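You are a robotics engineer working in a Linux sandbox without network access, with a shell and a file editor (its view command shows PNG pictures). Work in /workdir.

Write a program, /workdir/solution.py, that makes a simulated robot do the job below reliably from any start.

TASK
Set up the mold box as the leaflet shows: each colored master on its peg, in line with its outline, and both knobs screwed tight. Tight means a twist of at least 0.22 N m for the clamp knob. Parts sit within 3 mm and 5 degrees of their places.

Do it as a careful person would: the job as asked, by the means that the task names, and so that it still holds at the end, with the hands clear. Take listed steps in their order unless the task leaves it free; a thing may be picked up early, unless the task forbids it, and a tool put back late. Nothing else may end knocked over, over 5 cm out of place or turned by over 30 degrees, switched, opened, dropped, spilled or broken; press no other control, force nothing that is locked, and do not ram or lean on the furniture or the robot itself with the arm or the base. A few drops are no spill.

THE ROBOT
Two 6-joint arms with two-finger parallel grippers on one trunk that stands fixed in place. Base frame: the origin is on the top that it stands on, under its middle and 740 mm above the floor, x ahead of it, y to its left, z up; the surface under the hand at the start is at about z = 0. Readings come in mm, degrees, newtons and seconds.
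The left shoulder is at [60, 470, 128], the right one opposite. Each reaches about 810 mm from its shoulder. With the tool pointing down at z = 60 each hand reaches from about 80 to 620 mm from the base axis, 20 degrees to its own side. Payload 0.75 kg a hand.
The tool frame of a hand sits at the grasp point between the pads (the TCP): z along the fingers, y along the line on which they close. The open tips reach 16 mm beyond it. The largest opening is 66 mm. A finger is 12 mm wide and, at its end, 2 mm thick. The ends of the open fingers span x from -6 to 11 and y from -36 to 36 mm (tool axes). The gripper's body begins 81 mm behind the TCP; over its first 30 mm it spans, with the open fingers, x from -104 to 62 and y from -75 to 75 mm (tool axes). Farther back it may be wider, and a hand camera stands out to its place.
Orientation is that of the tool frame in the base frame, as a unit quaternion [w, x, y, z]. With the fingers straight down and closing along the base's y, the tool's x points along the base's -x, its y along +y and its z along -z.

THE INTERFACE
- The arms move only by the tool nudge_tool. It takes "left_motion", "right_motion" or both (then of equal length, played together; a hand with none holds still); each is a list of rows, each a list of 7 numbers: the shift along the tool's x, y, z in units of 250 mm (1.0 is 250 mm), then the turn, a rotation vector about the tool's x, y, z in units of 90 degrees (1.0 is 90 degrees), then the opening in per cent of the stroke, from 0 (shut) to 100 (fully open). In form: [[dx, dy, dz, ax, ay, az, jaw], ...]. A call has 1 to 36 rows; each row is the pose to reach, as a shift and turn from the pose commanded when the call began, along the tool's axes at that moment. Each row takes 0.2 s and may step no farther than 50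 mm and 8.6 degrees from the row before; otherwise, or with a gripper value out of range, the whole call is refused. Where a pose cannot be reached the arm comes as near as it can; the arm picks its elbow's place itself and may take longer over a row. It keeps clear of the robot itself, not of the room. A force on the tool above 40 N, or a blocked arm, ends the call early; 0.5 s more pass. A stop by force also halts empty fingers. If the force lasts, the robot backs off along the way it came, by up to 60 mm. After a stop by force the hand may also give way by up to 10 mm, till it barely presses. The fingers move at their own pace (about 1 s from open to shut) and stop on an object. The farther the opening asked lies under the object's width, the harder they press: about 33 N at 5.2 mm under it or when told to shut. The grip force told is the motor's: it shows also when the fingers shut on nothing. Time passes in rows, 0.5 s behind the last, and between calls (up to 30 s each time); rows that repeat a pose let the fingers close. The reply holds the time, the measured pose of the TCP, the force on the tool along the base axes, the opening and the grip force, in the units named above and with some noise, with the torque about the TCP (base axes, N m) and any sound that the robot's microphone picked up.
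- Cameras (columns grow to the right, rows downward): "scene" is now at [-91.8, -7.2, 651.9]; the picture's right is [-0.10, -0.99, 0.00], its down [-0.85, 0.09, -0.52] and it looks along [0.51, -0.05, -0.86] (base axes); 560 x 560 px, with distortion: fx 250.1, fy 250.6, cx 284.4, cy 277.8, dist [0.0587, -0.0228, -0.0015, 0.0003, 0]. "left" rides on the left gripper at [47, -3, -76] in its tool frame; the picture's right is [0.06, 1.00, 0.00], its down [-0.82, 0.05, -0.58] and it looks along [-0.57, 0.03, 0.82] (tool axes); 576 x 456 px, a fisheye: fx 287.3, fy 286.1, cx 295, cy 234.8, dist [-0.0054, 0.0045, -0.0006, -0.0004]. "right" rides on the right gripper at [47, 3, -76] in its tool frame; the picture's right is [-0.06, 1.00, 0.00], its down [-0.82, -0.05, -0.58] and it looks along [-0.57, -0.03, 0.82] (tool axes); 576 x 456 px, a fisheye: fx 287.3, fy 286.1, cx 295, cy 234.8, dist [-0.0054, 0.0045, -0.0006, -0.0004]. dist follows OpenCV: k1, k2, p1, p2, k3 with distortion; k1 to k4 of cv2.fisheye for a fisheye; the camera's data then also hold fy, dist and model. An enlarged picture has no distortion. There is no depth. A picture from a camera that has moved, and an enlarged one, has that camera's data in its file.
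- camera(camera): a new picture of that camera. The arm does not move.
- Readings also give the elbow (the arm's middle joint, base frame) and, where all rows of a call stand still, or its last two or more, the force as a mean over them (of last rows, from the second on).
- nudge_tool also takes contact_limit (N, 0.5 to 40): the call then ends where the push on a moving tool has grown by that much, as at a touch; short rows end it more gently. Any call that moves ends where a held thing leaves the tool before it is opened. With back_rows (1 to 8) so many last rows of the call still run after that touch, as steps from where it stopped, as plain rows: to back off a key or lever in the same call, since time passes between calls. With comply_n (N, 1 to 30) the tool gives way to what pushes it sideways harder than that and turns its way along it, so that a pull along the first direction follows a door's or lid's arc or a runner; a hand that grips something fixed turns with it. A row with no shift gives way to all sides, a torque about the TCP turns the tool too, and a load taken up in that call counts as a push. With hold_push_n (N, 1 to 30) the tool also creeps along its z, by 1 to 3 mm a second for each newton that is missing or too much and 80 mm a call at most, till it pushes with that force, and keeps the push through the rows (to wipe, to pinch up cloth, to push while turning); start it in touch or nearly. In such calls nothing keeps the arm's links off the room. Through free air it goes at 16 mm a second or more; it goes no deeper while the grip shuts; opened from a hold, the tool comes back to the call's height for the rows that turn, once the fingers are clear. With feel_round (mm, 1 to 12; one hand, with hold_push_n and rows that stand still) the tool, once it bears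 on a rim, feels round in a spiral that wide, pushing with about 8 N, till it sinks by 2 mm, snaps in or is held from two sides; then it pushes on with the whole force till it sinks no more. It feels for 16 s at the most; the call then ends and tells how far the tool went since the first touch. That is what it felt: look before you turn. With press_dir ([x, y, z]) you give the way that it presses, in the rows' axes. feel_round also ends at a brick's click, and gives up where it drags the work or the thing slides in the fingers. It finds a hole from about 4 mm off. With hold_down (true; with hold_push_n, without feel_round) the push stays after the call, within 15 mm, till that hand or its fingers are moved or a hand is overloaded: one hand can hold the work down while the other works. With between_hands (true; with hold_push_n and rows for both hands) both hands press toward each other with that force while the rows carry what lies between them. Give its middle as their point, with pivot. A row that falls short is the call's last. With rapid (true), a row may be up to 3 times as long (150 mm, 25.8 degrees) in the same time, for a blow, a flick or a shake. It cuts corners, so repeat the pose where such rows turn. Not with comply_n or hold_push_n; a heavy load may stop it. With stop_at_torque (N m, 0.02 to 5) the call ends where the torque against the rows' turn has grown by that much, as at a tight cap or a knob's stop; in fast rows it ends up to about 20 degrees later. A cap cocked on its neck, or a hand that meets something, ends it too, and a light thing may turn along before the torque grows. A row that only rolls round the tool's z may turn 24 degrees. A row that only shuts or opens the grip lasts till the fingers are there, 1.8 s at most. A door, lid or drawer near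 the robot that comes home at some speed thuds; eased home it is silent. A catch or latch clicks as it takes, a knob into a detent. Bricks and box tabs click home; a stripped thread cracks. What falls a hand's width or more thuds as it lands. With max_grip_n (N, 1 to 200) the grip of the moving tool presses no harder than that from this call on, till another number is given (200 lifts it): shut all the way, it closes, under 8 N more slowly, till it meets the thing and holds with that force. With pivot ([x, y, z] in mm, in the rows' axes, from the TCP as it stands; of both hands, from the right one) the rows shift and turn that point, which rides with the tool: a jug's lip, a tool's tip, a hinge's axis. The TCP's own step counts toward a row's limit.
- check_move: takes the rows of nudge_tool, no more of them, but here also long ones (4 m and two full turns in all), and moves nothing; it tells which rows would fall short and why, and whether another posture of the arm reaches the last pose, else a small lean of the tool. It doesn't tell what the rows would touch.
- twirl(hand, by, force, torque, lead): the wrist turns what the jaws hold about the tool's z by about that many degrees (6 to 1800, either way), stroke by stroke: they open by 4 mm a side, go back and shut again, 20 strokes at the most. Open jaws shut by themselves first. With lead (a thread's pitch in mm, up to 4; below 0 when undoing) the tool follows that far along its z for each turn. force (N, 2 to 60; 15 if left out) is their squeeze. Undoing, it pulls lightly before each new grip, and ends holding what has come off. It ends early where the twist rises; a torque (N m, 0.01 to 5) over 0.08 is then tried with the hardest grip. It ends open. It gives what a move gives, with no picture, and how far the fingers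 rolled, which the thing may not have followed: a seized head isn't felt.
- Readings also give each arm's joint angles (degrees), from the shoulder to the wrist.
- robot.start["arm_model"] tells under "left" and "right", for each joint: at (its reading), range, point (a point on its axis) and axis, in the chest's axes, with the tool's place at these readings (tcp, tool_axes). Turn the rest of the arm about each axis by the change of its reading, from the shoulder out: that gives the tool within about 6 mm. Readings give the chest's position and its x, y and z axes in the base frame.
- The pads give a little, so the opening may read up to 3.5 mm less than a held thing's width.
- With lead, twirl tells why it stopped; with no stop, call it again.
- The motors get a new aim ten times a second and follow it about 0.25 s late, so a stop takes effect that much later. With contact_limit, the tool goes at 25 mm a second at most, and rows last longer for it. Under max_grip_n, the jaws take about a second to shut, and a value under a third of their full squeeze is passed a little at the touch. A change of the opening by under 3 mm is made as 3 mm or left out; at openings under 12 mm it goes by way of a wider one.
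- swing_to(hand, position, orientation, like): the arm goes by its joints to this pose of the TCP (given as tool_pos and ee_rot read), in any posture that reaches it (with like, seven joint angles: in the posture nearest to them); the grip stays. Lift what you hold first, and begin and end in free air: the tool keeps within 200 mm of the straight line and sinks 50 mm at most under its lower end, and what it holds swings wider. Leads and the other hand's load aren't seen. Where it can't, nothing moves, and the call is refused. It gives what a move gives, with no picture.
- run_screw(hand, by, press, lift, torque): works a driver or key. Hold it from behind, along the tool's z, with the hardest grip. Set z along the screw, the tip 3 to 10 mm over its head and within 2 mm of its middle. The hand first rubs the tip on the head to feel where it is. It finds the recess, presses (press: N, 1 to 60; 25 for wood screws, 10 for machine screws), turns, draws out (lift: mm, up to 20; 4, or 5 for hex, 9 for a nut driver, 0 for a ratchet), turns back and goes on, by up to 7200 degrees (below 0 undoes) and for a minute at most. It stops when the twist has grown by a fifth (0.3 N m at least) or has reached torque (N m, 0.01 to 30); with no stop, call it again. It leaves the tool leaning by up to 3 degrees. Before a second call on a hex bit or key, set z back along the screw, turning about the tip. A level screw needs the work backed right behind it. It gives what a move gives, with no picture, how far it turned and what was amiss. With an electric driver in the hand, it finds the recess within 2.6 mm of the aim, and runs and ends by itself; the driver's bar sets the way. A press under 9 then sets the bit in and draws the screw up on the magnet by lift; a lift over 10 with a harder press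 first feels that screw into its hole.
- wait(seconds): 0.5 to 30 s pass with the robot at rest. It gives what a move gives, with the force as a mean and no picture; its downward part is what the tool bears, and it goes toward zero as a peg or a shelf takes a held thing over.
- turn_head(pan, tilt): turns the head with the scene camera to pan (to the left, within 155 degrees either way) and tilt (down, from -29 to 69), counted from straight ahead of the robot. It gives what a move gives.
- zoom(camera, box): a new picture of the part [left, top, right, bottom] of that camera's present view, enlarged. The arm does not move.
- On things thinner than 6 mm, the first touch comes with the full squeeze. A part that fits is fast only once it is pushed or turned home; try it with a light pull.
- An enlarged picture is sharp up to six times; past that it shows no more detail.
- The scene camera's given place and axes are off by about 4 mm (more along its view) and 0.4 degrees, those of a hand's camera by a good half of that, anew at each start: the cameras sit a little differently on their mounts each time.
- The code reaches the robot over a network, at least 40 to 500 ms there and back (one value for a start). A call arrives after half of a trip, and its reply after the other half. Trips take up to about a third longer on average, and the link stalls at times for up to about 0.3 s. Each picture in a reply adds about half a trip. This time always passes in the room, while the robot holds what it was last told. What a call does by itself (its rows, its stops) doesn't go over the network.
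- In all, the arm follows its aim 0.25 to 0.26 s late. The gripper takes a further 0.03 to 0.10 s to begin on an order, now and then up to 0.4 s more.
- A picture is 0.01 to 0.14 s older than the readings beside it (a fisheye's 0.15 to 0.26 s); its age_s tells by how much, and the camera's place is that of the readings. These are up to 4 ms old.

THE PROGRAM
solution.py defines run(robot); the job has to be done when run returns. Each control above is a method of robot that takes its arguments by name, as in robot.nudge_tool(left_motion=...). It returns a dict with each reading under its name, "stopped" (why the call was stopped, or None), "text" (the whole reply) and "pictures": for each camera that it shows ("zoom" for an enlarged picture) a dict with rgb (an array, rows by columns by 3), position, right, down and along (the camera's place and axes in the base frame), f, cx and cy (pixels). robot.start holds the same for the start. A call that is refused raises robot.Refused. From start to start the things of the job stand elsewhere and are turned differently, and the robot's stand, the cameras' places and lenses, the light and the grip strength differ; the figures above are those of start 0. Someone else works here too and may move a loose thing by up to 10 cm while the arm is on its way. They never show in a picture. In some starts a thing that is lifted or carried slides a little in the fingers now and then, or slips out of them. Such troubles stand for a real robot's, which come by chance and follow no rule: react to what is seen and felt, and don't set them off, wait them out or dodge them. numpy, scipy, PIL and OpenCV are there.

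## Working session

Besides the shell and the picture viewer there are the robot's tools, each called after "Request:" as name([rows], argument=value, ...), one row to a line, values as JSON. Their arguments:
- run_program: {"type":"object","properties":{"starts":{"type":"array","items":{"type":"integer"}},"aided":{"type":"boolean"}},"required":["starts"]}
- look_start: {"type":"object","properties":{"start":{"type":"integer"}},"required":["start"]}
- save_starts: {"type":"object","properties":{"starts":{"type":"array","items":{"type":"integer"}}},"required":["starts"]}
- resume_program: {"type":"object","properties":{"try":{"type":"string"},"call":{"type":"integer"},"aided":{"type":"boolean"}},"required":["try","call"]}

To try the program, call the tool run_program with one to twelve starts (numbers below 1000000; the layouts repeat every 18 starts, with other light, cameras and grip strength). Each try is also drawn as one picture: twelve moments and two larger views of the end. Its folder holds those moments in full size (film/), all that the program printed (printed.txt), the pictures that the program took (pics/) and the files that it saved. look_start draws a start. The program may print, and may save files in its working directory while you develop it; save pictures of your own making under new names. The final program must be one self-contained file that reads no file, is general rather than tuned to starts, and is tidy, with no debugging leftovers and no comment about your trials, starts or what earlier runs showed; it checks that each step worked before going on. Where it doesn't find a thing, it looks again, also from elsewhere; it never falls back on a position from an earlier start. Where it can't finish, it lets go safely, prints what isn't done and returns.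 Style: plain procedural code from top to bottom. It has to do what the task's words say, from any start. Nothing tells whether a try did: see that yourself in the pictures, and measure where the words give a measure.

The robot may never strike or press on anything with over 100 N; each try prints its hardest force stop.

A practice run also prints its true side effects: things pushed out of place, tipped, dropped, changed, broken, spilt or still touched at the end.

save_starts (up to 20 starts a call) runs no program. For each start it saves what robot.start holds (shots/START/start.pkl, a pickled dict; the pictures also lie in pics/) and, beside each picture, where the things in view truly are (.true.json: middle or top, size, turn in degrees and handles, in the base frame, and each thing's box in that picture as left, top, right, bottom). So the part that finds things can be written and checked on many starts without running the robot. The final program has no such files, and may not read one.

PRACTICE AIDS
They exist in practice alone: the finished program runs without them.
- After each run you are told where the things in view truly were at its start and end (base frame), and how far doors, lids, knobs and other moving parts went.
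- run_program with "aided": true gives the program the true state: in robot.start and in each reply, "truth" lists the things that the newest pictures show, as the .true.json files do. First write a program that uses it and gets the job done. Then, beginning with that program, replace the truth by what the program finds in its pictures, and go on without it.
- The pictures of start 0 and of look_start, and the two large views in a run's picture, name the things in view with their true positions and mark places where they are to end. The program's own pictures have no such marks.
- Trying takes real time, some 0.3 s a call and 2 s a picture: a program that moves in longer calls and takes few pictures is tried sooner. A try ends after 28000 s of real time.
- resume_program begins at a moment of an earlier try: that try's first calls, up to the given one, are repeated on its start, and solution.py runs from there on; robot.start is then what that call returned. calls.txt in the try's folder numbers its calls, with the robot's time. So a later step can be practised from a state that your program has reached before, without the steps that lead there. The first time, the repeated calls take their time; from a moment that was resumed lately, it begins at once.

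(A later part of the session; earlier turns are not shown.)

```bash
cd /workdir; ls runs/003_start0 runs/003_start0/pics runs/003_start0/film; cat runs/003_start0/calls.txt | cut -c1-200; cut -c1-400 runs/003_start0/printed.txt | head -30; cat > m.py <<'E'
import sys, cv2, numpy as np
out=sys.argv[1]; cols=int(sys.argv[2]); sc=float(sys.argv[3]); fs=sys.argv[4:]
ims=[cv2.imread(f) for f in fs]
ims=[cv2.resize(i,None,fx=sc,fy=sc,interpolation=cv2.INTER_AREA if sc<1 else cv2.INTER_CUBIC) for i in ims]
H=max(i.shape[0] for i in ims); W=max(i.shape[1] for i in ims)
rows=(len(ims)+cols-1)//cols
M=np.zeros((rows*H,cols*W,3),np.uint8)
for k,(i,f) in enumerate(zip(ims,fs)):
    i=i.copy(); cv2.putText(i,f.split('/')[-1][:-4],(3,14),0,0.45,(0,0,255),1)
    M[k//cols*H:k//cols*H+i.shape[0],k%cols*W:k%cols*W+i.shape[1]]=i
cv2.imwrite(out,M)
E
```

```text
runs/003_start0:
calls.txt
film
film.png
pics
printed.txt
solution.py

runs/003_start0/film:
00_0s.png
01_0s.png
02_0s.png
03_0s.png
04_0s.png
05_0s.png
06_4s.png
07_4s.png
08_4s.png
09_4s.png
10_4s.png
11_4s.png

runs/003_start0/pics:
000_left.json
000_left.png
000_right.json
000_right.png
000_scene.json
000_scene.png
002_zoom.json
002_zoom.png
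003_zoom.json
003_zoom.png
004_zoom.json
004_zoom.png
005_zoom.json
005_zoom.png
006_zoom.json
006_zoom.png
007_zoom.json
007_zoom.png
008_zoom.json
008_zoom.png
009_zoom.json
009_zoom.png
010_zoom.json
010_zoom.png
011_zoom.json
011_zoom.png
012_zoom.json
012_zoom.png
1 2.2 s nudge_tool
2 2.3 s zoom
3 2.5 s zoom
4 2.7 s zoom
5 2.8 s zoom
6 3.0 s zoom
7 3.2 s zoom
8 3.4 s zoom
9 3.5 s zoom
10 3.7 s zoom
11 3.9 s zoom
12 4.0 s zoom
[{'name': 'heart master', 'centre': [7.0, -194.0, 9.0], 'size': [37.0, 35.0, 18.0], 'yaw': 49.0, 'tilt': 0, 'foot_top_z': [0.0, 18.0]}, {'name': 'star master', 'centre': [546.0, -288.0, 9.0], 'size': [40.0, 38.0, 18.0], 'yaw': -133.0, 'tilt': 0, 'foot_top_z': [0.0, 18.0]}, {'name': 'drop master', 'centre': [51.0, -95.0, 9.0], 'size': [29.0, 37.0, 18.0], 'yaw': 44.0, 'tilt': 0, 'foot_top_z': [0.0, 
clock: 2.2
left_tool_pos: [303.9, 420.5, 242.3]
left_ee_rot: [-0.006, 0.0, 1.0, 0.004]
left_force: [4.7, -2.5, 3.8]
left_wrist_torque: [-0.03, -0.02, 0.12]
left_width: 65.9
left_grip_force: 0.0
left_joint angles: [11.6, -20.3, 0.0, 108.0, -0.2, 93.1, 11.5]
left_elbow: [13.0, 480.0, 430.1]
right_tool_pos: [285.4, -411.4, 269.3]
right_ee_rot: [-0.004, -0.004, 1.0, 0.001]
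right_force: [3.2, 2.1, 2.9]
right_wrist_torque: [0.07, -0.04, -0.12]
right_width: 65.9
right_grip_force: 0.1
right_joint angles: [14.3, -23.1, 0.0, 105.1, 0.3, 98.5, 13.8]
right_elbow: [-0.9, -485.1, 427.1]
left joints allow a turn about the tool's z of: [180.0, -160.0]
right joints allow a turn about the tool's z of: [160.0, -180.0]
chest position: [0.0, -0.2, 127.7]
chest axes: [[1.0, 0.0, 0.0], [0.0, 1.0, 0.0], [0.0, 0.0, 1.0]]
head pan, tilt: [-6.0, 58.8] dict_keys([])
3.34 times; it has an f, cx and cy of its own {'position': array([-91.8,  -7.1, 651.9]), 'right': array([-0.1042, -0.9946,  0.    ]), 'down': array([-0.851 ,  0.0891, -0.5175]), 'along': array([ 0.5147, -0.0539, -0.8557]), 'f': 836.4, 'cx': 474.5, 'cy': 598.9, 'age_s': 0.026, 'rgb': (560, 560, 3)}
7.14 times; it has an f, cx and cy of its own {'position': array([-91.8,  -7.1, 651.9]), 'right': array([-0.1042, -0.9946,  0.    ]), 'down': array([-0.851 ,  0.0891, -0.5175]), 'along': array([ 0.5147, -0.0539, -0.8557]), 'f': 1786.4, 'cx': 968.4, 'cy': 1101.4, 'age_s': 0.049, 'rgb': (560, 560, 3)}
7.07 times; it has an f, cx and cy of its own {'position': array([-91.8,  -7.1, 651.9]), 'right': array([-0.1042, -0.9946,  0.    ]), 'down': array([-0.851 ,  0.0891, -0.5175]), 'along': array([ 0.5147, -0.0539, -0.8557]), 'f': 1768.0, 'cx': 408.3, 'cy': 1097.5, 'age_s': 0.051, 'rgb': (560, 560, 3)}
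7.13 times; it has an f, cx and cy of its own {'position': array([-91.8,  -7.1, 651.9]), 'right': array([-0.1042, -0.9946,  0.    ]), 'down': array([-0.851 ,  0.0891, -0.5175]), 'along': array([ 0.5147, -0.0539, -0.8557]), 'f': 1782.6, 'cx': 943.3, 'cy': 755.7, 'age_s': 0.021, 'rgb': (560, 560, 3)}
7.03 times; it has an f, cx and cy of its own {'position': array([-91.8,  -7.1, 651.9]), 'right': array([-0.1042, -0.9946,  0.    ]), 'down': array([-0.851 ,  0.0891, -0.5175]), 'along': array([ 0.5147, -0.0539, -0.8557]), 'f': 1759.0, 'cx': 408.4, 'cy': 751.6, 'age_s': 0.023, 'rgb': (560, 560, 3)}
5.61 times; it has an f, cx and cy of its own {'position': array([-91.8,  -7.1, 651.9]), 'right': array([-0.1042, -0.9946,  0.    ]), 'down': array([-0.851 ,  0.0891, -0.5175]), 'along': array([ 0.5147, -0.0539, -0.8557]), 'f': 1403.7, 'cx': 360.2, 'cy': 211.7, 'age_s': 0.05, 'rgb': (560, 560, 3)}
5.76 times; it has an f, cx and cy of its own {'position': array([-91.8,  -7.1, 651.9]), 'right': array([-0.1042, -0.9946,  0.    ]), 'down': array([-0.851 ,  0.0891, -0.5175]), 'along': array([ 0.5147, -0.0539, -0.8557]), 'f': 1441.3, 'cx': 928.8, 'cy': 181.6, 'age_s': 0.039, 'rgb': (560, 560, 3)}
```

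```bash
cd /workdir; P=runs/003_start0/pics; python3 m.py pics/a.png 2 1.4 $P/003_zoom.png $P/004_zoom.png $P/005_zoom.png $P/006_zoom.png; python3 m.py pics/b.png 3 1 $P/007_zoom.png $P/008_zoom.png $P/009_zoom.png $P/010_zoom.png $P/011_zoom.png $P/012_zoom.png
```

```text
(no output)
```

View /workdir/pics/a.png

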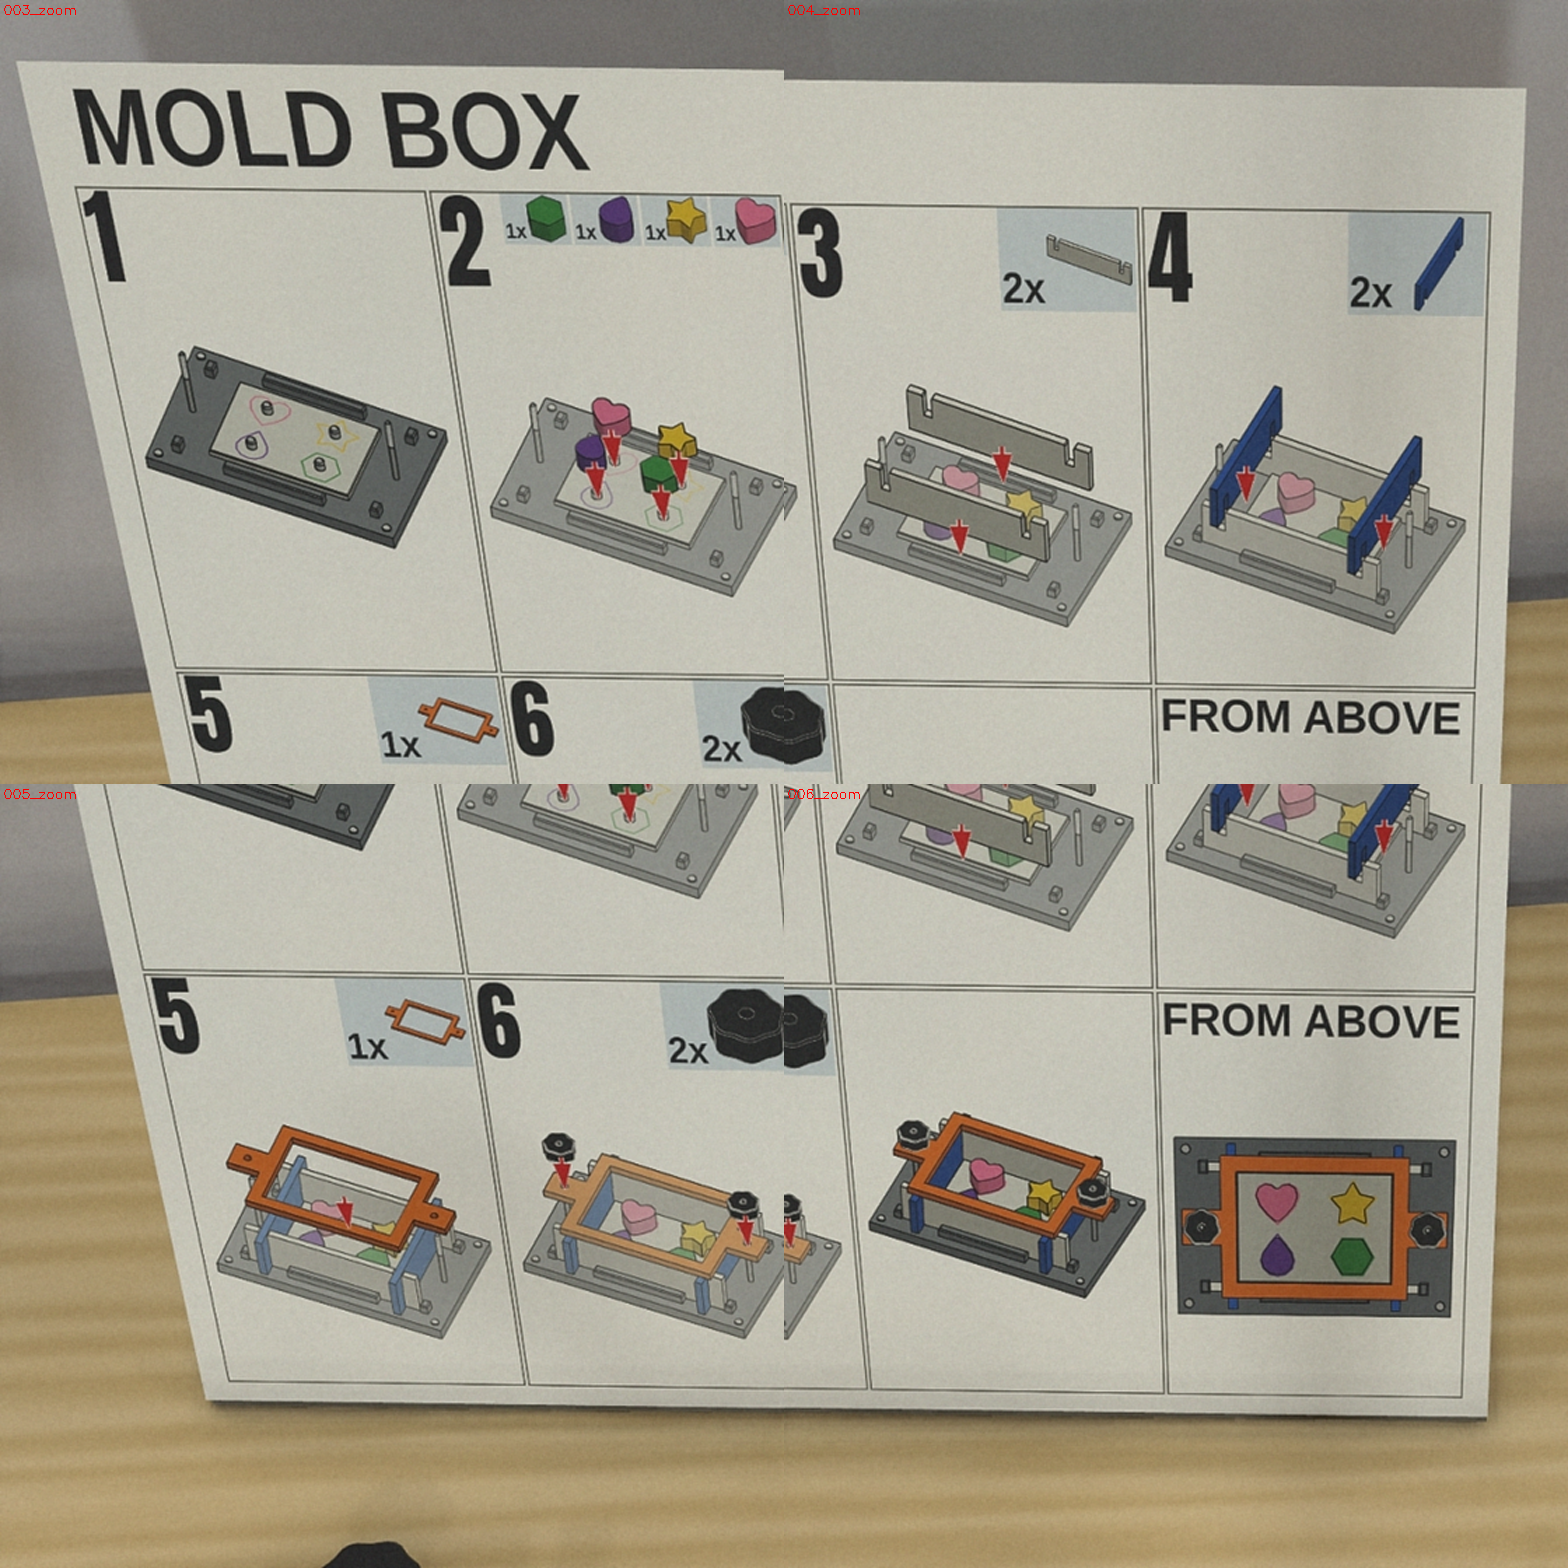

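View /workdir/pics/b.png

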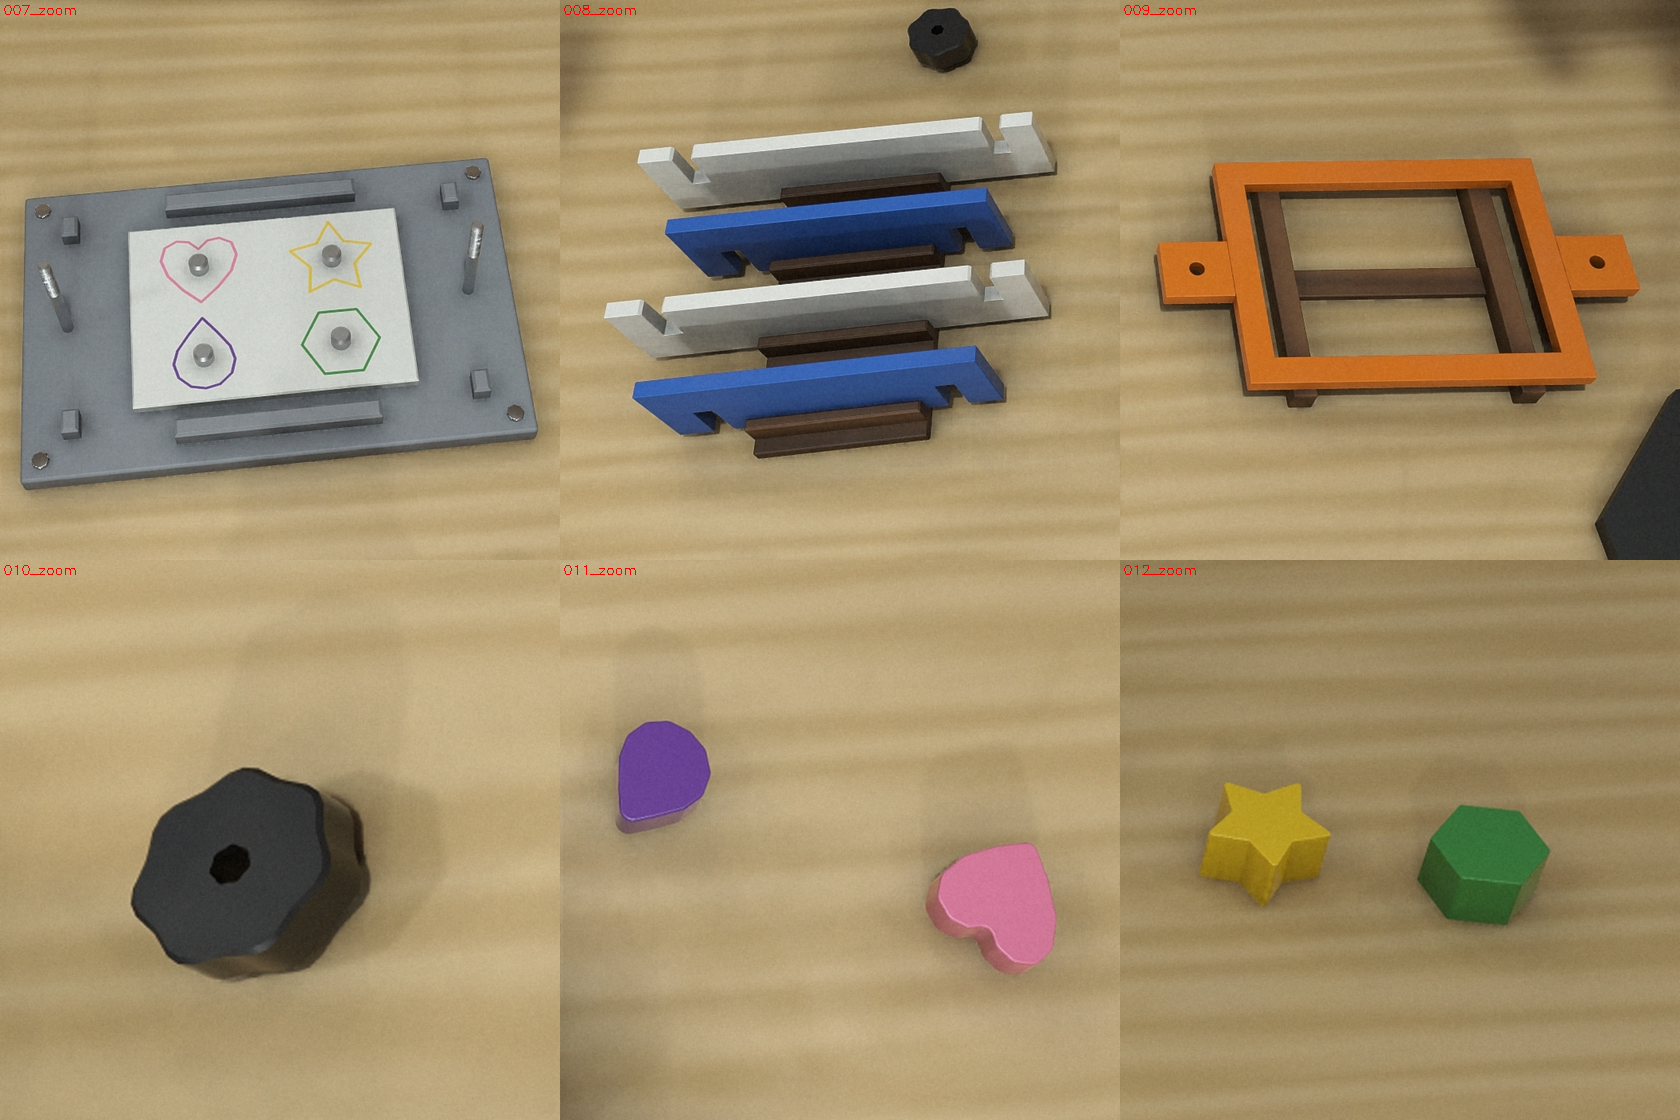

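```bash
cd /workdir; cat > dev0.py <<'E'
import numpy as np, cv2, pickle
from scipy.spatial.transform import Rotation as Rot
def R_of(q): return Rot.from_quat([q[1],q[2],q[3],q[0]]).as_matrix()
def down(yaw): return Rot.from_euler('z',yaw,degrees=True).as_matrix()@np.diag([-1.,1,-1])
LOG=[]
class W:
    def __init__(s,robot): s.robot=robot; s.r=robot.start; s.n=0; s.jaw={'left':100,'right':100}
    def call(s,name,**k):
        r=getattr(s.robot,name)(**k); s.n+=1
        e={a:b for a,b in r.items() if a!='pictures'}; e['n']=s.n; e['name']=name; e['args']=k
        e['pics']={c:{a:b for a,b in p.items() if a!='rgb'} for c,p in r['pictures'].items()}
        if 'left_tool_pos' in r: s.r=r
        e['last']={a:b for a,b in s.r.items() if a not in('pictures','text')}
        LOG.append(e); return r
    def pose(s,h): return np.array(s.r[h+'_tool_pos']),R_of(s.r[h+'_ee_rot'])
    def goto(s,h,p,R,jaw=None,step=30,**k):
        if jaw is not None: s.jaw[h]=jaw
        p0,R0=s.pose(h); d=R0.T@(np.array(p)-p0); w=Rot.from_matrix(R0.T@R).as_rotvec(degrees=True)
        n=int(max(np.linalg.norm(d)/step,np.linalg.norm(w)/8,1))+1
        return s.call('nudge_tool',**{h+'_motion':[list(d*(i+1)/n/250)+list(w*(i+1)/n/90)+[s.jaw[h]] for i in range(n)]},**k)
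    def zoom(s,cam,c,half):
        a=1 if cam=='scene' else 456/576
        return s.call('zoom',camera=cam,box=[c[0]-half,c[1]-half*a,c[0]+half,c[1]+half*a])
    def save(s): pickle.dump(LOG,open('log.pkl','wb'))
E
cat dev0.py - > solution.py <<'E'
def run(robot):
    w=W(robot)
    w.goto('left',[300,400,240],down(0))
    for p,yaw in (([250,-10,120],0),([250,-10,90],0),([230,-10,100],90),([230,-10,100],-90),([220,-90,100],0),([220,70,100],0)):
        w.goto('right',p,down(yaw)); r=w.goto('right',p,down(yaw))
        print(r['right_tool_pos'],r['right_joint angles'])
        r=w.call('camera',camera='right'); 
        r=w.zoom('right',[295,140],150); print(r['text'])
    w.goto('right',[239,-306,110],down(0)); w.call('camera',camera='right'); w.zoom('right',[295,140],150)
    w.goto('right',[239,-306,110],down(90)); w.call('camera',camera='right'); w.zoom('right',[295,140],150)
    w.goto('left',[240,267,130],down(0)); w.call('camera',camera='left'); w.zoom('left',[295,140],150)
    w.goto('left',[240,267,130],down(-90)); w.call('camera',camera='left'); w.zoom('left',[295,140],150)
    w.goto('left',[240,267,130],down(-90),jaw=0); w.call('wait',seconds=1); w.call('camera',camera='left'); r=w.call('camera',camera='scene')
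    print(r['text'])
    w.save()
E
```

```text
(no output)
```

Request:
run_program(starts=[0])

```text
start 0: the program ran to its end; ended at 38 s after 41 calls; force stops 0; side effects: none; picture: runs/004_start0/film.png
truly, at the start (base frame, mm): heart master middle [7.0, -194.0, 9.0], turned 49.0 degrees; star master middle [546.0, -288.0, 9.0], turned -133.0 degrees; drop master middle [51.0, -95.0, 9.0], turned 44.0 degrees; hexagon master middle [526.0, -353.0, 9.0], turned -165.0 degrees; long wall middle [240.0, 267.0, 29.0], turned -89.0 degrees; short wall middle [198.0, 266.0, 29.0], turned -89.0 degrees; long wall middle [324.0, 268.0, 29.0], turned -89.0 degrees; short wall middle [282.0, 267.0, 29.0], turned -89.0 degrees; clamp frame middle [239.0, -306.0, 18.0], turned -95.0 degrees; clamp knob middle [84.0, 304.0, 10.0], turned 170.0 degrees; clamp knob middle [410.0, 237.0, 10.0], turned -169.0 degrees; wall rack middle [261.0, 267.0, 9.0], turned -89.0 degrees; leaflet middle [573.0, 82.0, 133.0], turned -97.0 degrees; frame rest middle [239.0, -306.0, 7.0], turned -95.0 degrees
truly, at the end (base frame, mm): heart master middle [7.0, -194.0, 9.0], turned 49.0 degrees; star master middle [546.0, -288.0, 9.0], turned -133.0 degrees; drop master middle [51.0, -95.0, 9.0], turned 44.0 degrees; hexagon master middle [526.0, -353.0, 9.0], turned -165.0 degrees; long wall middle [240.0, 267.0, 29.0], turned -89.0 degrees; short wall middle [198.0, 266.0, 29.0], turned -89.0 degrees; long wall middle [324.0, 268.0, 29.0], turned -89.0 degrees; short wall middle [282.0, 267.0, 29.0], turned -89.0 degrees; clamp frame middle [239.0, -306.0, 18.0], turned -95.0 degrees; clamp knob middle [84.0, 304.0, 10.0], turned 170.0 degrees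; clamp knob middle [410.0, 237.0, 10.0], turned -169.0 degrees; frame rest middle [239.0, -306.0, 7.0], turned -95.0 degrees; wall rack middle [261.0, 267.0, 9.0], turned -89.0 degrees; leaflet middle [573.0, 82.0, 133.0], turned -97.0 degrees
[249.7, -10.6, 116.5] [67.6, 30.0, 0.0, 68.0, -0.2, 82.4, 67.9]
1.35 times; it has an f, cx and cy of its own
[249.2, -9.3, 85.3] [67.6, 31.2, 0.0, 72.0, 0.2, 77.0, 67.8]
1.35 times; it has an f, cx and cy of its own
[227.9, -12.2, 96.3] [69.9, 29.0, 0.0, 73.6, -0.2, 78.2, -20.6]
1.35 times; it has an f, cx and cy of its own
[226.8, -8.2, 101.9] [70.4, 28.6, 0.0, 73.3, -0.7, 77.6, -175.0]
1.35 times; it has an f, cx and cy of its own
[225.3, -7.7, 102.0] [70.8, 28.5, 0.0, 73.3, -1.1, 77.7, -175.1]
1.35 times; it has an f, cx and cy of its own
[223.6, -7.2, 102.3] [71.1, 28.5, 0.0, 73.3, -1.5, 77.7, -175.1]
1.35 times; it has an f, cx and cy of its own
taken
```

```bash
cd /workdir; P=runs/004_start0/pics; ls $P | grep png | tr '\n' ' '; python3 m.py pics/a.png 3 1 $P/004_right.png $P/005_zoom.png $P/008_right.png $P/009_zoom.png $P/012_right.png $P/013_zoom.png $P/033_left.png $P/036_left.png $P/040_left.png; cat $P/005_zoom.json $P/004_right.json
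```

```text
000_left.png 000_right.png 000_scene.png 005_right.png 006_zoom.png 009_right.png 010_zoom.png 014_right.png 015_zoom.png 019_right.png 020_zoom.png 023_right.png 024_zoom.png 027_right.png 028_zoom.png 031_right.png 032_zoom.png 035_right.png 036_zoom.png 038_left.png 039_zoom.png 042_left.png 043_zoom.png 046_left.png 047_scene.png [ WARN:0@0.023] global loadsave.cpp:275 findDecoder imread_('runs/004_start0/pics/004_right.png'): can't open/read file: check file path/integrity
[ WARN:0@0.023] global loadsave.cpp:275 findDecoder imread_('runs/004_start0/pics/005_zoom.png'): can't open/read file: check file path/integrity
[ WARN:0@0.023] global loadsave.cpp:275 findDecoder imread_('runs/004_start0/pics/008_right.png'): can't open/read file: check file path/integrity
[ WARN:0@0.023] global loadsave.cpp:275 findDecoder imread_('runs/004_start0/pics/009_zoom.png'): can't open/read file: check file path/integrity
[ WARN:0@0.023] global loadsave.cpp:275 findDecoder imread_('runs/004_start0/pics/012_right.png'): can't open/read file: check file path/integrity
[ WARN:0@0.023] global loadsave.cpp:275 findDecoder imread_('runs/004_start0/pics/013_zoom.png'): can't open/read file: check file path/integrity
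[ WARN:0@0.023] global loadsave.cpp:275 findDecoder imread_('runs/004_start0/pics/033_left.png'): can't open/read file: check file path/integrity
[ WARN:0@0.023] global loadsave.cpp:275 findDecoder imread_('runs/004_start0/pics/036_left.png'): can't open/read file: check file path/integrity
[ WARN:0@0.023] global loadsave.cpp:275 findDecoder imread_('runs/004_start0/pics/040_left.png'): can't open/read file: check file path/integrity
Traceback (most recent call last):
  File "/workdir/m.py", line 4, in <module>
    ims=[cv2.resize(i,None,fx=sc,fy=sc,interpolation=cv2.INTER_AREA if sc<1 else cv2.INTER_CUBIC) for i in ims]
         ~~~~~~~~~~^^^^^^^^^^^^^^^^^^^^^^^^^^^^^^^^^^^^^^^^^^^^^^^^^^^^^^^^^^^^^^^^^^^^^^^^^^^^^^
cv2.error: OpenCV(4.12.0) /io/opencv/modules/imgproc/src/resize.cpp:4208: error: (-215:Assertion failed) !ssize.empty() in function 'resize'

cat: runs/004_start0/pics/005_zoom.json: No such file or directory
cat: runs/004_start0/pics/004_right.json: No such file or directory
```

View /workdir/pics/a.png

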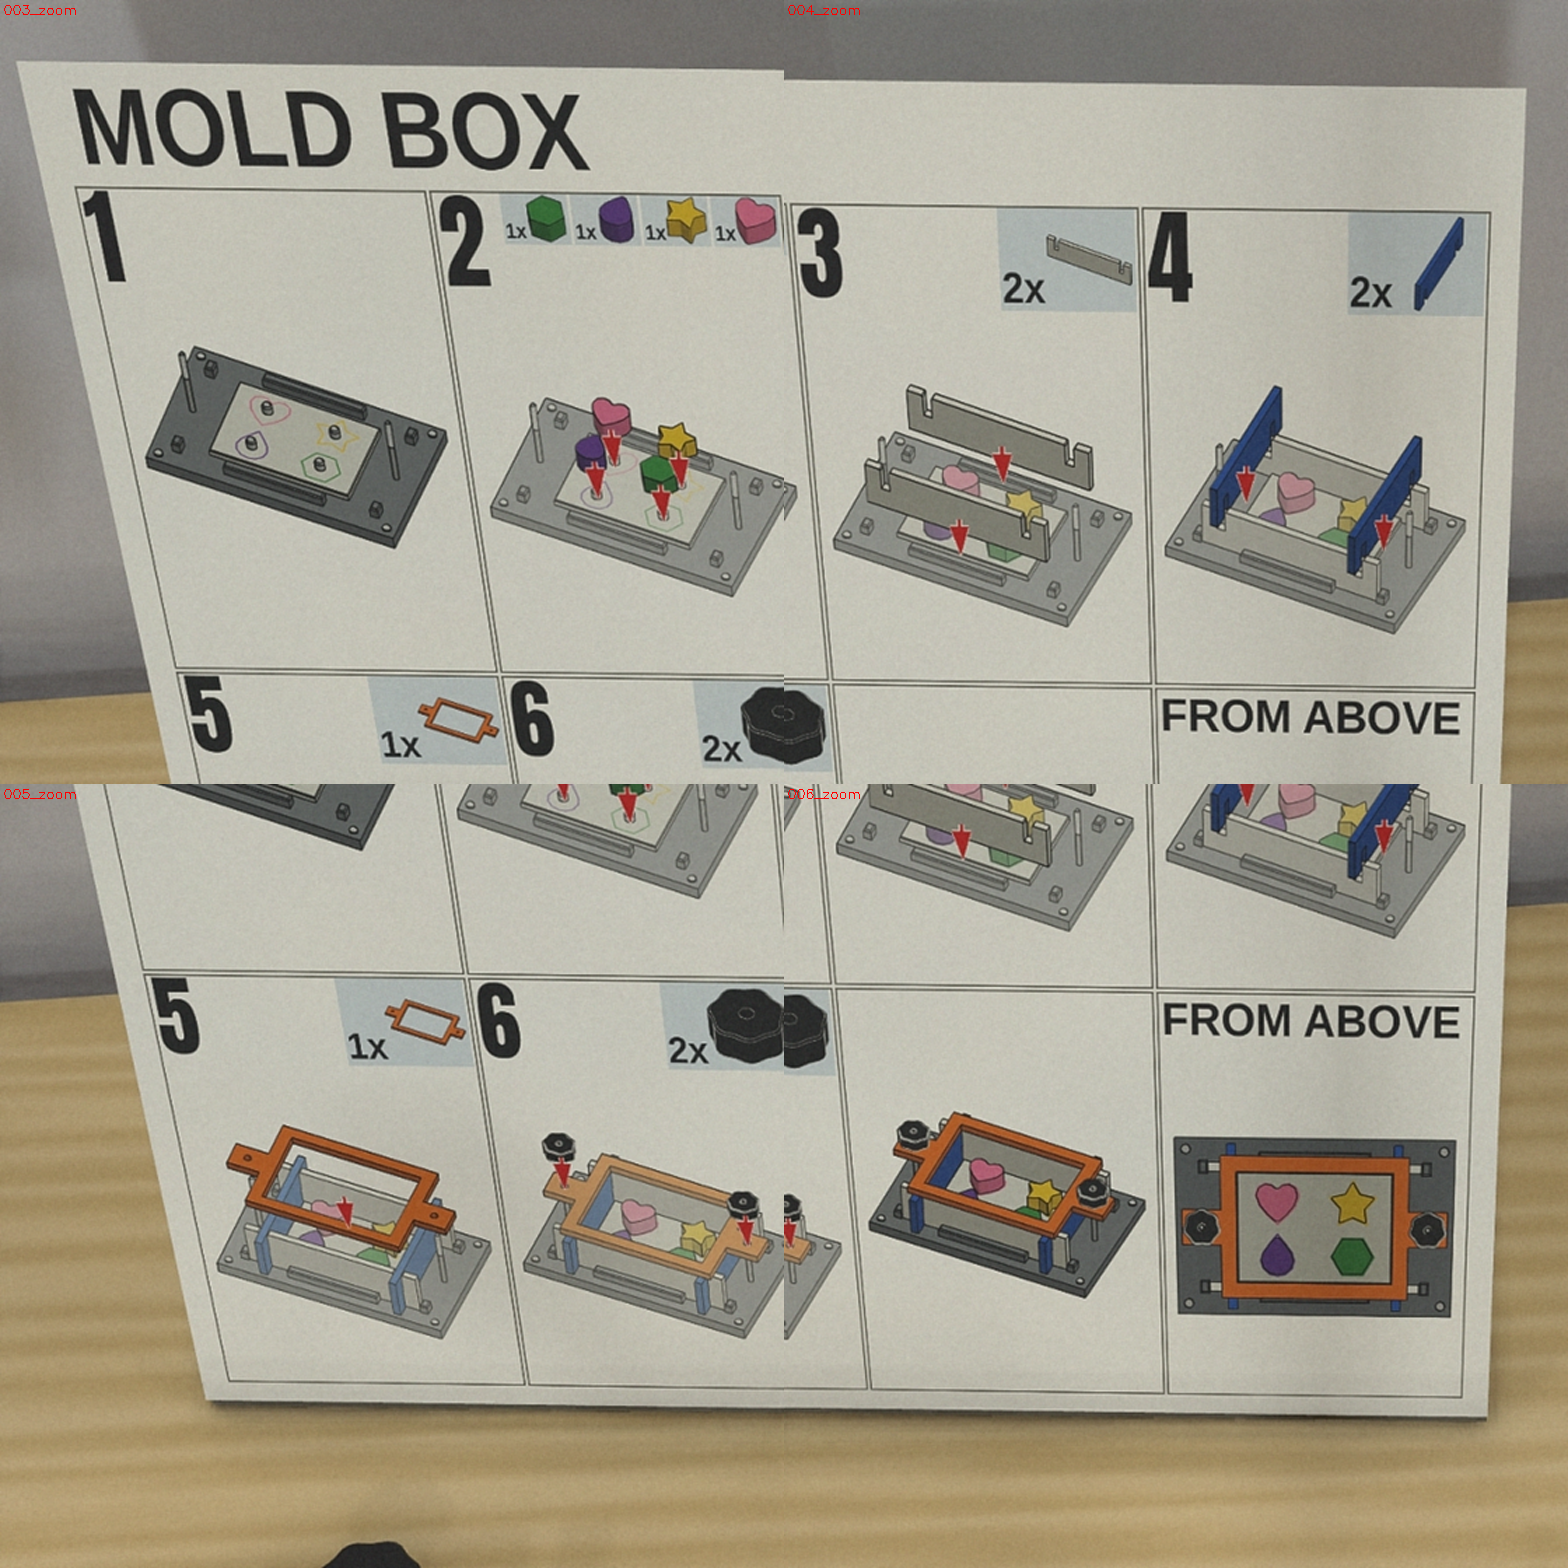

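```bash
cd /workdir; P=runs/004_start0/pics; python3 m.py pics/c.png 3 1 $P/005_right.png $P/006_zoom.png $P/009_right.png $P/010_zoom.png $P/014_right.png $P/015_zoom.png $P/038_left.png $P/042_left.png $P/046_left.png; cat $P/006_zoom.json; echo; cat $P/005_right.json; echo; cat runs/004_start0/calls.txt | tr '\n' ';'; ls runs/004_start0
```

```text
{"position": [203.1, -5.8, 191.5], "right": [0.0665, 0.9978, -0.0073], "down": [0.8148, -0.0501, 0.5776], "along": [0.5758, -0.0444, -0.8163], "f": 388.4, "cx": 287.8, "cy": 475.7, "age_s": 0.248}
{"position": [203.1, -5.9, 191.5], "right": [0.0661, 0.9978, -0.0077], "down": [0.8149, -0.0495, 0.5775], "along": [0.5757, -0.0445, -0.8164], "f": 287.3, "cx": 295.0, "cy": 234.8, "fy": 286.1, "dist": [-0.0054, 0.0045, -0.0006, -0.0004], "model": "fisheye", "age_s": 0.245}
1 2.0 s nudge_tool;2 3.9 s nudge_tool;3 5.2 s nudge_tool;4 5.2 s camera;5 5.4 s zoom;6 6.5 s nudge_tool;7 7.5 s nudge_tool;8 7.6 s camera;9 7.8 s zoom;10 10.8 s nudge_tool;11 11.9 s nudge_tool;12 12.0 s camera;13 12.1 s zoom;14 17.0 s nudge_tool;15 17.9 s nudge_tool;16 17.9 s camera;17 18.1 s zoom;18 19.0 s nudge_tool;19 19.8 s nudge_tool;20 19.9 s camera;21 20.1 s zoom;22 21.0 s nudge_tool;23 21.8 s nudge_tool;24 21.9 s camera;25 22.1 s zoom;26 22.9 s nudge_tool;27 23.0 s camera;28 23.2 s zoom;29 27.9 s nudge_tool;30 28.0 s camera;31 28.2 s zoom;32 30.3 s nudge_tool;33 30.4 s camera;34 30.5 s zoom;35 33.6 s nudge_tool;36 33.7 s camera;37 33.9 s zoom;38 35.5 s nudge_tool;39 37.1 s wait;40 37.2 s camera;41 37.4 s camera;calls.txt
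film
film.png
log.pkl
pics
printed.txt
solution.py
```

View /workdir/pics/c.png

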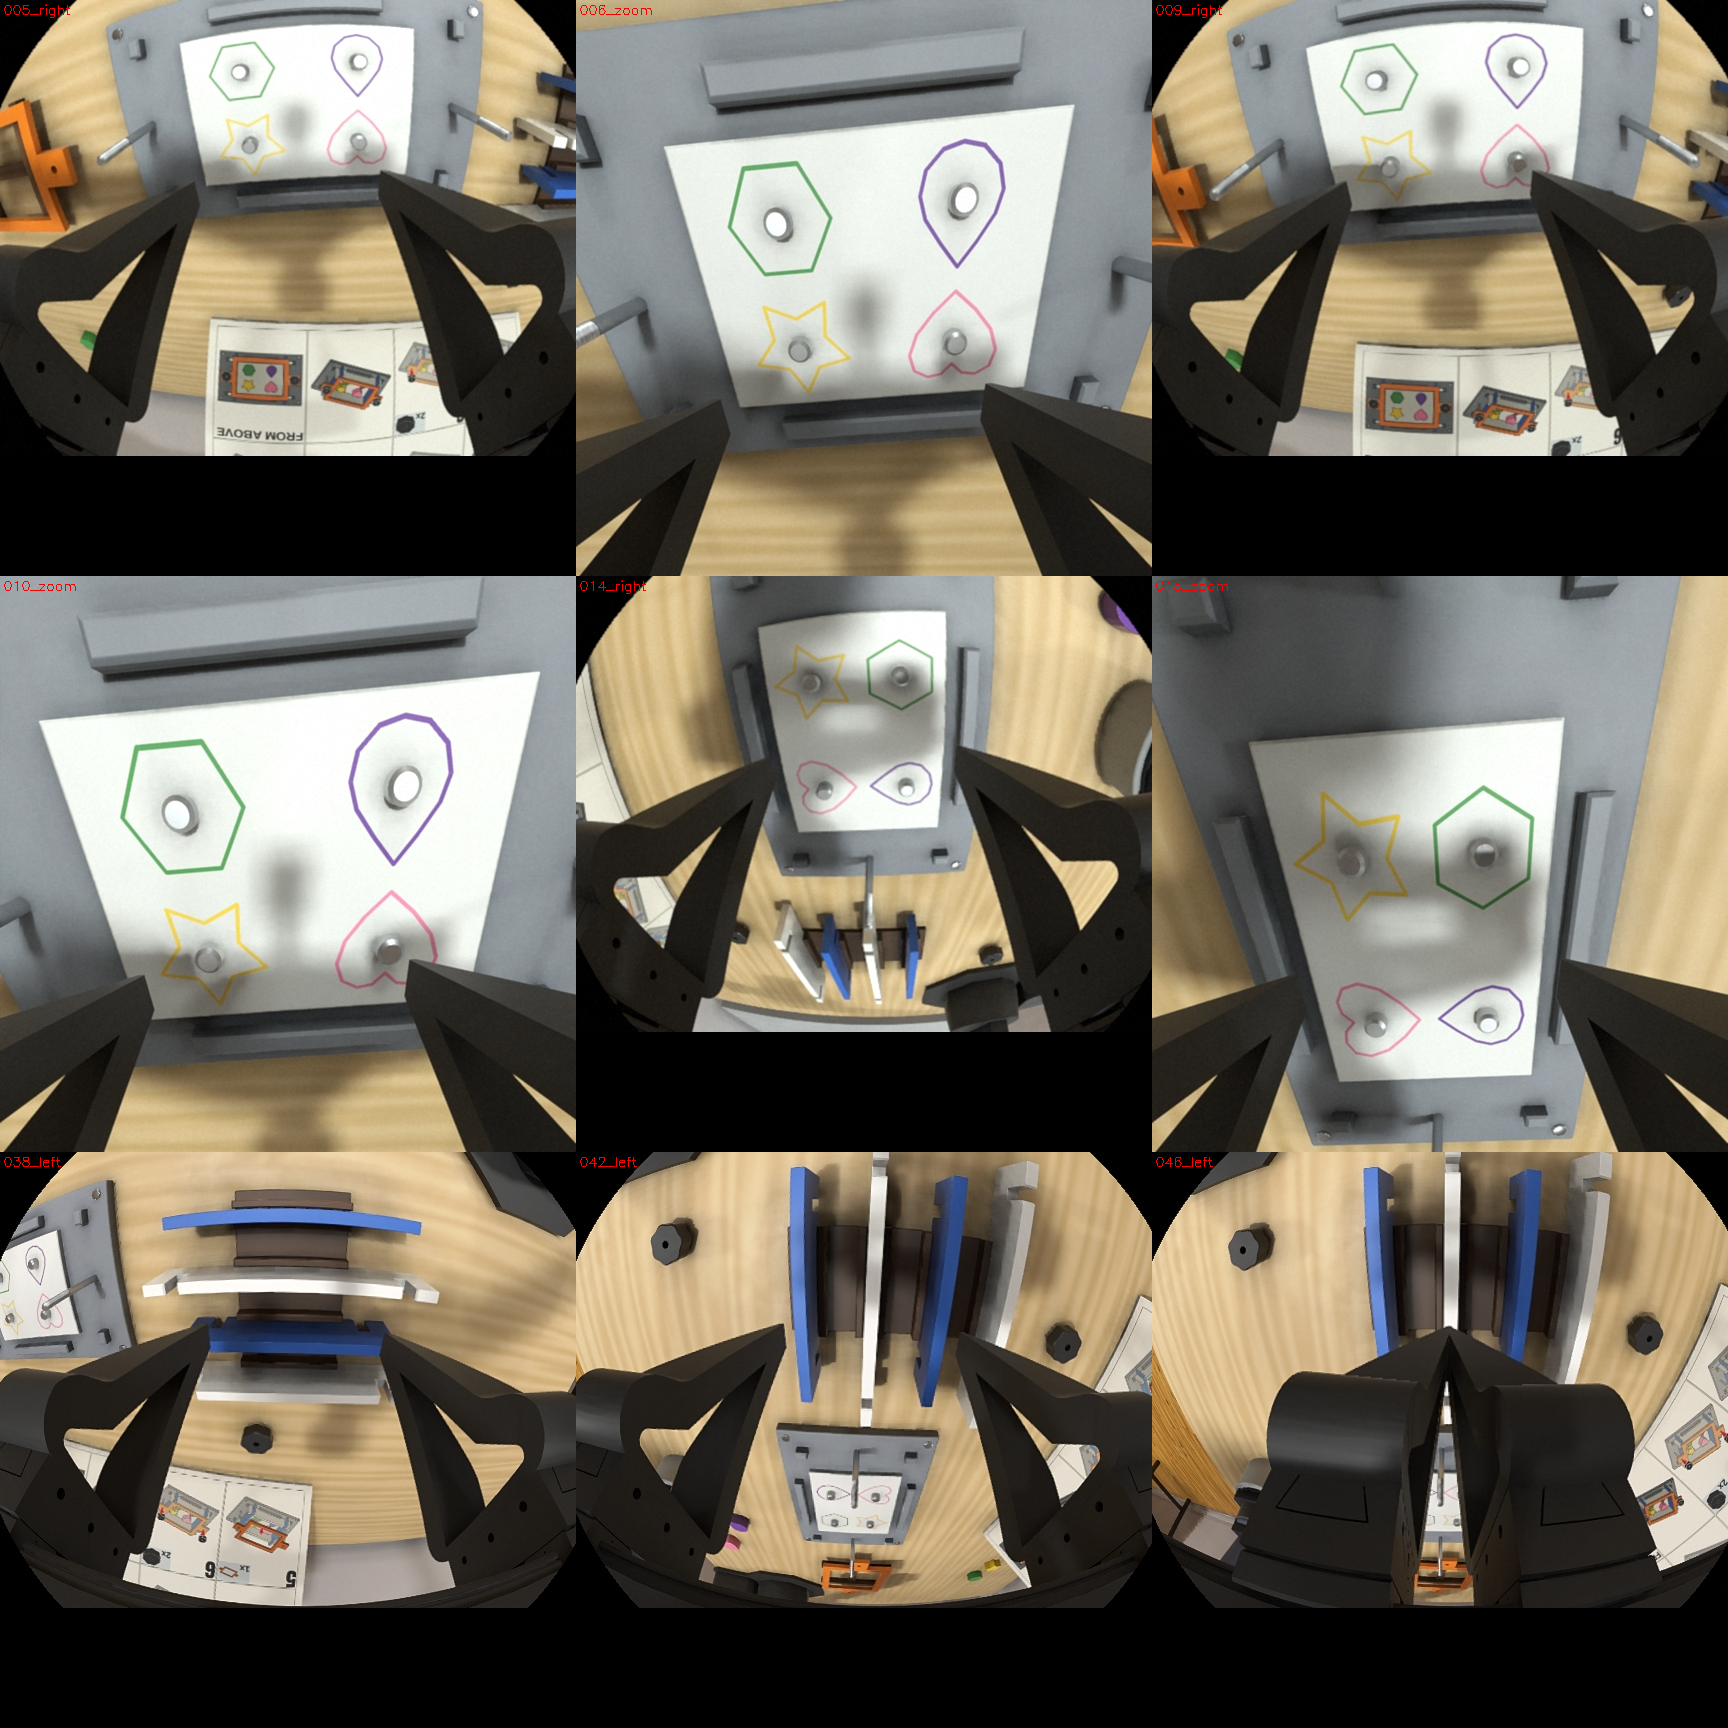

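```bash
cd /workdir; cat > util.py <<'E'
import json, cv2, numpy as np, glob, pickle
def load(f):
    p=json.load(open(f[:-4]+'.json')); p={k:(np.array(v) if isinstance(v,list) else v) for k,v in p.items()}
    p['rgb']=cv2.imread(f)[...,::-1].copy(); return p
def pics(run,cam=''):
    return sorted(glob.glob(f'runs/{run}/pics/*{cam}.png'))
E
cat > t1.py <<'E'
from util import *
def bp(p,uv,z):
    d=p['along']+p['right']*(uv[0]-p['cx'])/p['f']+p['down']*(uv[1]-p['cy'])/p['f']
    return p['position']+d*(z-p['position'][2])/d[2]
np.set_printoptions(precision=1,suppress=True)
def rect(p,c,yaw,z,w,h,s):
    a=np.radians(yaw); ex=np.array([np.cos(a),np.sin(a),0]); ey=np.array([-np.sin(a),np.cos(a),0])
    X,Y=np.meshgrid((np.arange(int(w*s))-w*s/2)/s,-(np.arange(int(h*s))-h*s/2)/s)
    P=np.array([c[0],c[1],z])+X[...,None]*ex+Y[...,None]*ey-p['position']
    u=P@p['right']/(P@p['along'])*p['f']+p['cx']; v=P@p['down']/(P@p['along'])*p['f']+p['cy']
    return cv2.remap(p['rgb'],u.astype('f'),v.astype('f'),cv2.INTER_CUBIC)
p=load('runs/003_start0/pics/007_zoom.png')
C=np.array([bp(p,u,10) for u in [(26,199), (488,158), (537,431), (22,482)]]); print(C)
c=C.mean(0); ex=C[1]+C[2]-C[0]-C[3]; ex/=np.linalg.norm(ex); ey=np.cross([0,0,1],ex); R=np.array([ex,ey,[0,0,1]]); yaw=np.degrees(np.arctan2(ex[1],ex[0])); print(c,yaw)
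def L(us,z): return np.array([R@(bp(p,u,z)-[c[0],c[1],0]) for u in us])
print(L([(26,199), (488,158), (537,431), (22,482)],10))
print('card',L([(129,232), (395,208), (418,380), (133,407)],12))
print('peg',L([(198,262), (331,254), (203,353), (341,336)],20))
print('stud',L([(68,329),(468,290)],10)); 
for z in (65,70,75,80): print(L([(45,266),(478,226)],z))
print('stop',L([(70,226), (449,191), (71,419), (480,378)],18))
print('rail',L([(166,196),(352,180),(176,422),(381,403)],18))
cv2.imwrite('pics/r.png',rect(p,c,yaw,12,270,180,4)[...,::-1])
p=load('runs/003_start0/pics/009_zoom.png')
C=np.array([bp(p,(u[0]-1120,u[1]),22) for u in [(1214,164),(1531,158),(1596,378),(1247,385)]]); c=C.mean(0); ex=C[1]+C[2]-C[0]-C[3]; ex/=np.linalg.norm(ex); ey=np.cross([0,0,1],ex); R=np.array([ex,ey,[0,0,1]]); print('frame',c)
print(L([(u[0]-1120,u[1]) for u in [(1214,164),(1531,158),(1596,378),(1247,385),(1245,185),(1509,180),(1561,351),(1273,357),(1158,244),(1165,298),(1622,235),(1639,288),(1197,268),(1597,262)]],22))
p=load('runs/003_start0/pics/008_zoom.png')
C=np.array([bp(p,(u[0]-560,u[1]),51) for u in [(605,304),(1024,260),(1025,273),(607,317)]]); c=C.mean(0); ex=C[1]+C[2]-C[0]-C[3]; ex/=np.linalg.norm(ex); ey=np.cross([0,0,1],ex); R=np.array([ex,ey,[0,0,1]]); print('wall',c)
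print(L([(u[0]-560,u[1]) for u in [(605,304),(1024,260),(1025,273),(607,317),(642,300),(663,298),(970,265),(990,263)]],51))
E
python3 t1.py
```

```text
[[ 320.9  130.2   10. ]
 [ 321.2 -120.6   10. ]
 [ 160.9 -120.4   10. ]
 [ 160.8  129.2   10. ]]
[240.9   4.6  10. ] -89.96844635716865
[[-125.6   80.1   10. ]
 [ 125.3   80.2   10. ]
 [ 124.9  -80.2   10. ]
 [-124.7  -80.1   10. ]]
card [[-70.7  52.5  12. ]
 [ 70.8  52.5  12. ]
 [ 70.4 -48.   12. ]
 [-70.7 -47.7  12. ]]
peg [[-34.7  26.   20. ]
 [ 33.9  23.5  20. ]
 [-34.6 -25.9  20. ]
 [ 34.4 -23.8  20. ]]
stud [[-103.    -0.4   10. ]
 [ 102.7    0.5   10. ]]
[[-104.1    5.9   65. ]
 [ 104.7    6.2   65. ]]
[[-103.2    3.    70. ]
 [ 103.9    3.3   70. ]]
[[-102.2    0.1   75. ]
 [ 103.2    0.4   75. ]]
[[-101.2   -2.8   80. ]
 [ 102.4   -2.5   80. ]]
stop [[-100.6   55.8   18. ]
 [ 100.    56.4   18. ]
 [-100.   -53.5   18. ]
 [ 100.3  -52.8   18. ]]
rail [[-49.9  69.   18. ]
 [ 49.4  68.7  18. ]
 [-49.4 -60.4  18. ]
 [ 50.3 -60.9  18. ]]
frame [ 244.  -301.9   22. ]
[[ -83.8   64.6   22. ]
 [  85.6   64.7   22. ]
 [  84.2  -64.7   22. ]
 [ -85.9  -64.6   22. ]
 [ -69.4   50.9   22. ]
 [  70.4   51.    22. ]
 [  71.1  -49.7   22. ]
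 [ -70.9  -49.8   22. ]
 [-119.5   15.8   22. ]
 [-119.8  -15.8   22. ]
 [ 120.2   15.9   22. ]
 [ 119.8  -15.4   22. ]
 [-101.4    1.2   22. ]
 [ 102.9    0.2   22. ]]
wall [244.5 272.7  51. ]
[[-96.6   3.5  51. ]
 [ 95.1   3.5  51. ]
 [ 95.9  -3.5  51. ]
 [-94.4  -3.5  51. ]
 [-80.    3.6  51. ]
 [-70.5   3.4  51. ]
 [ 70.    3.9  51. ]
 [ 79.3   3.8  51. ]]
```

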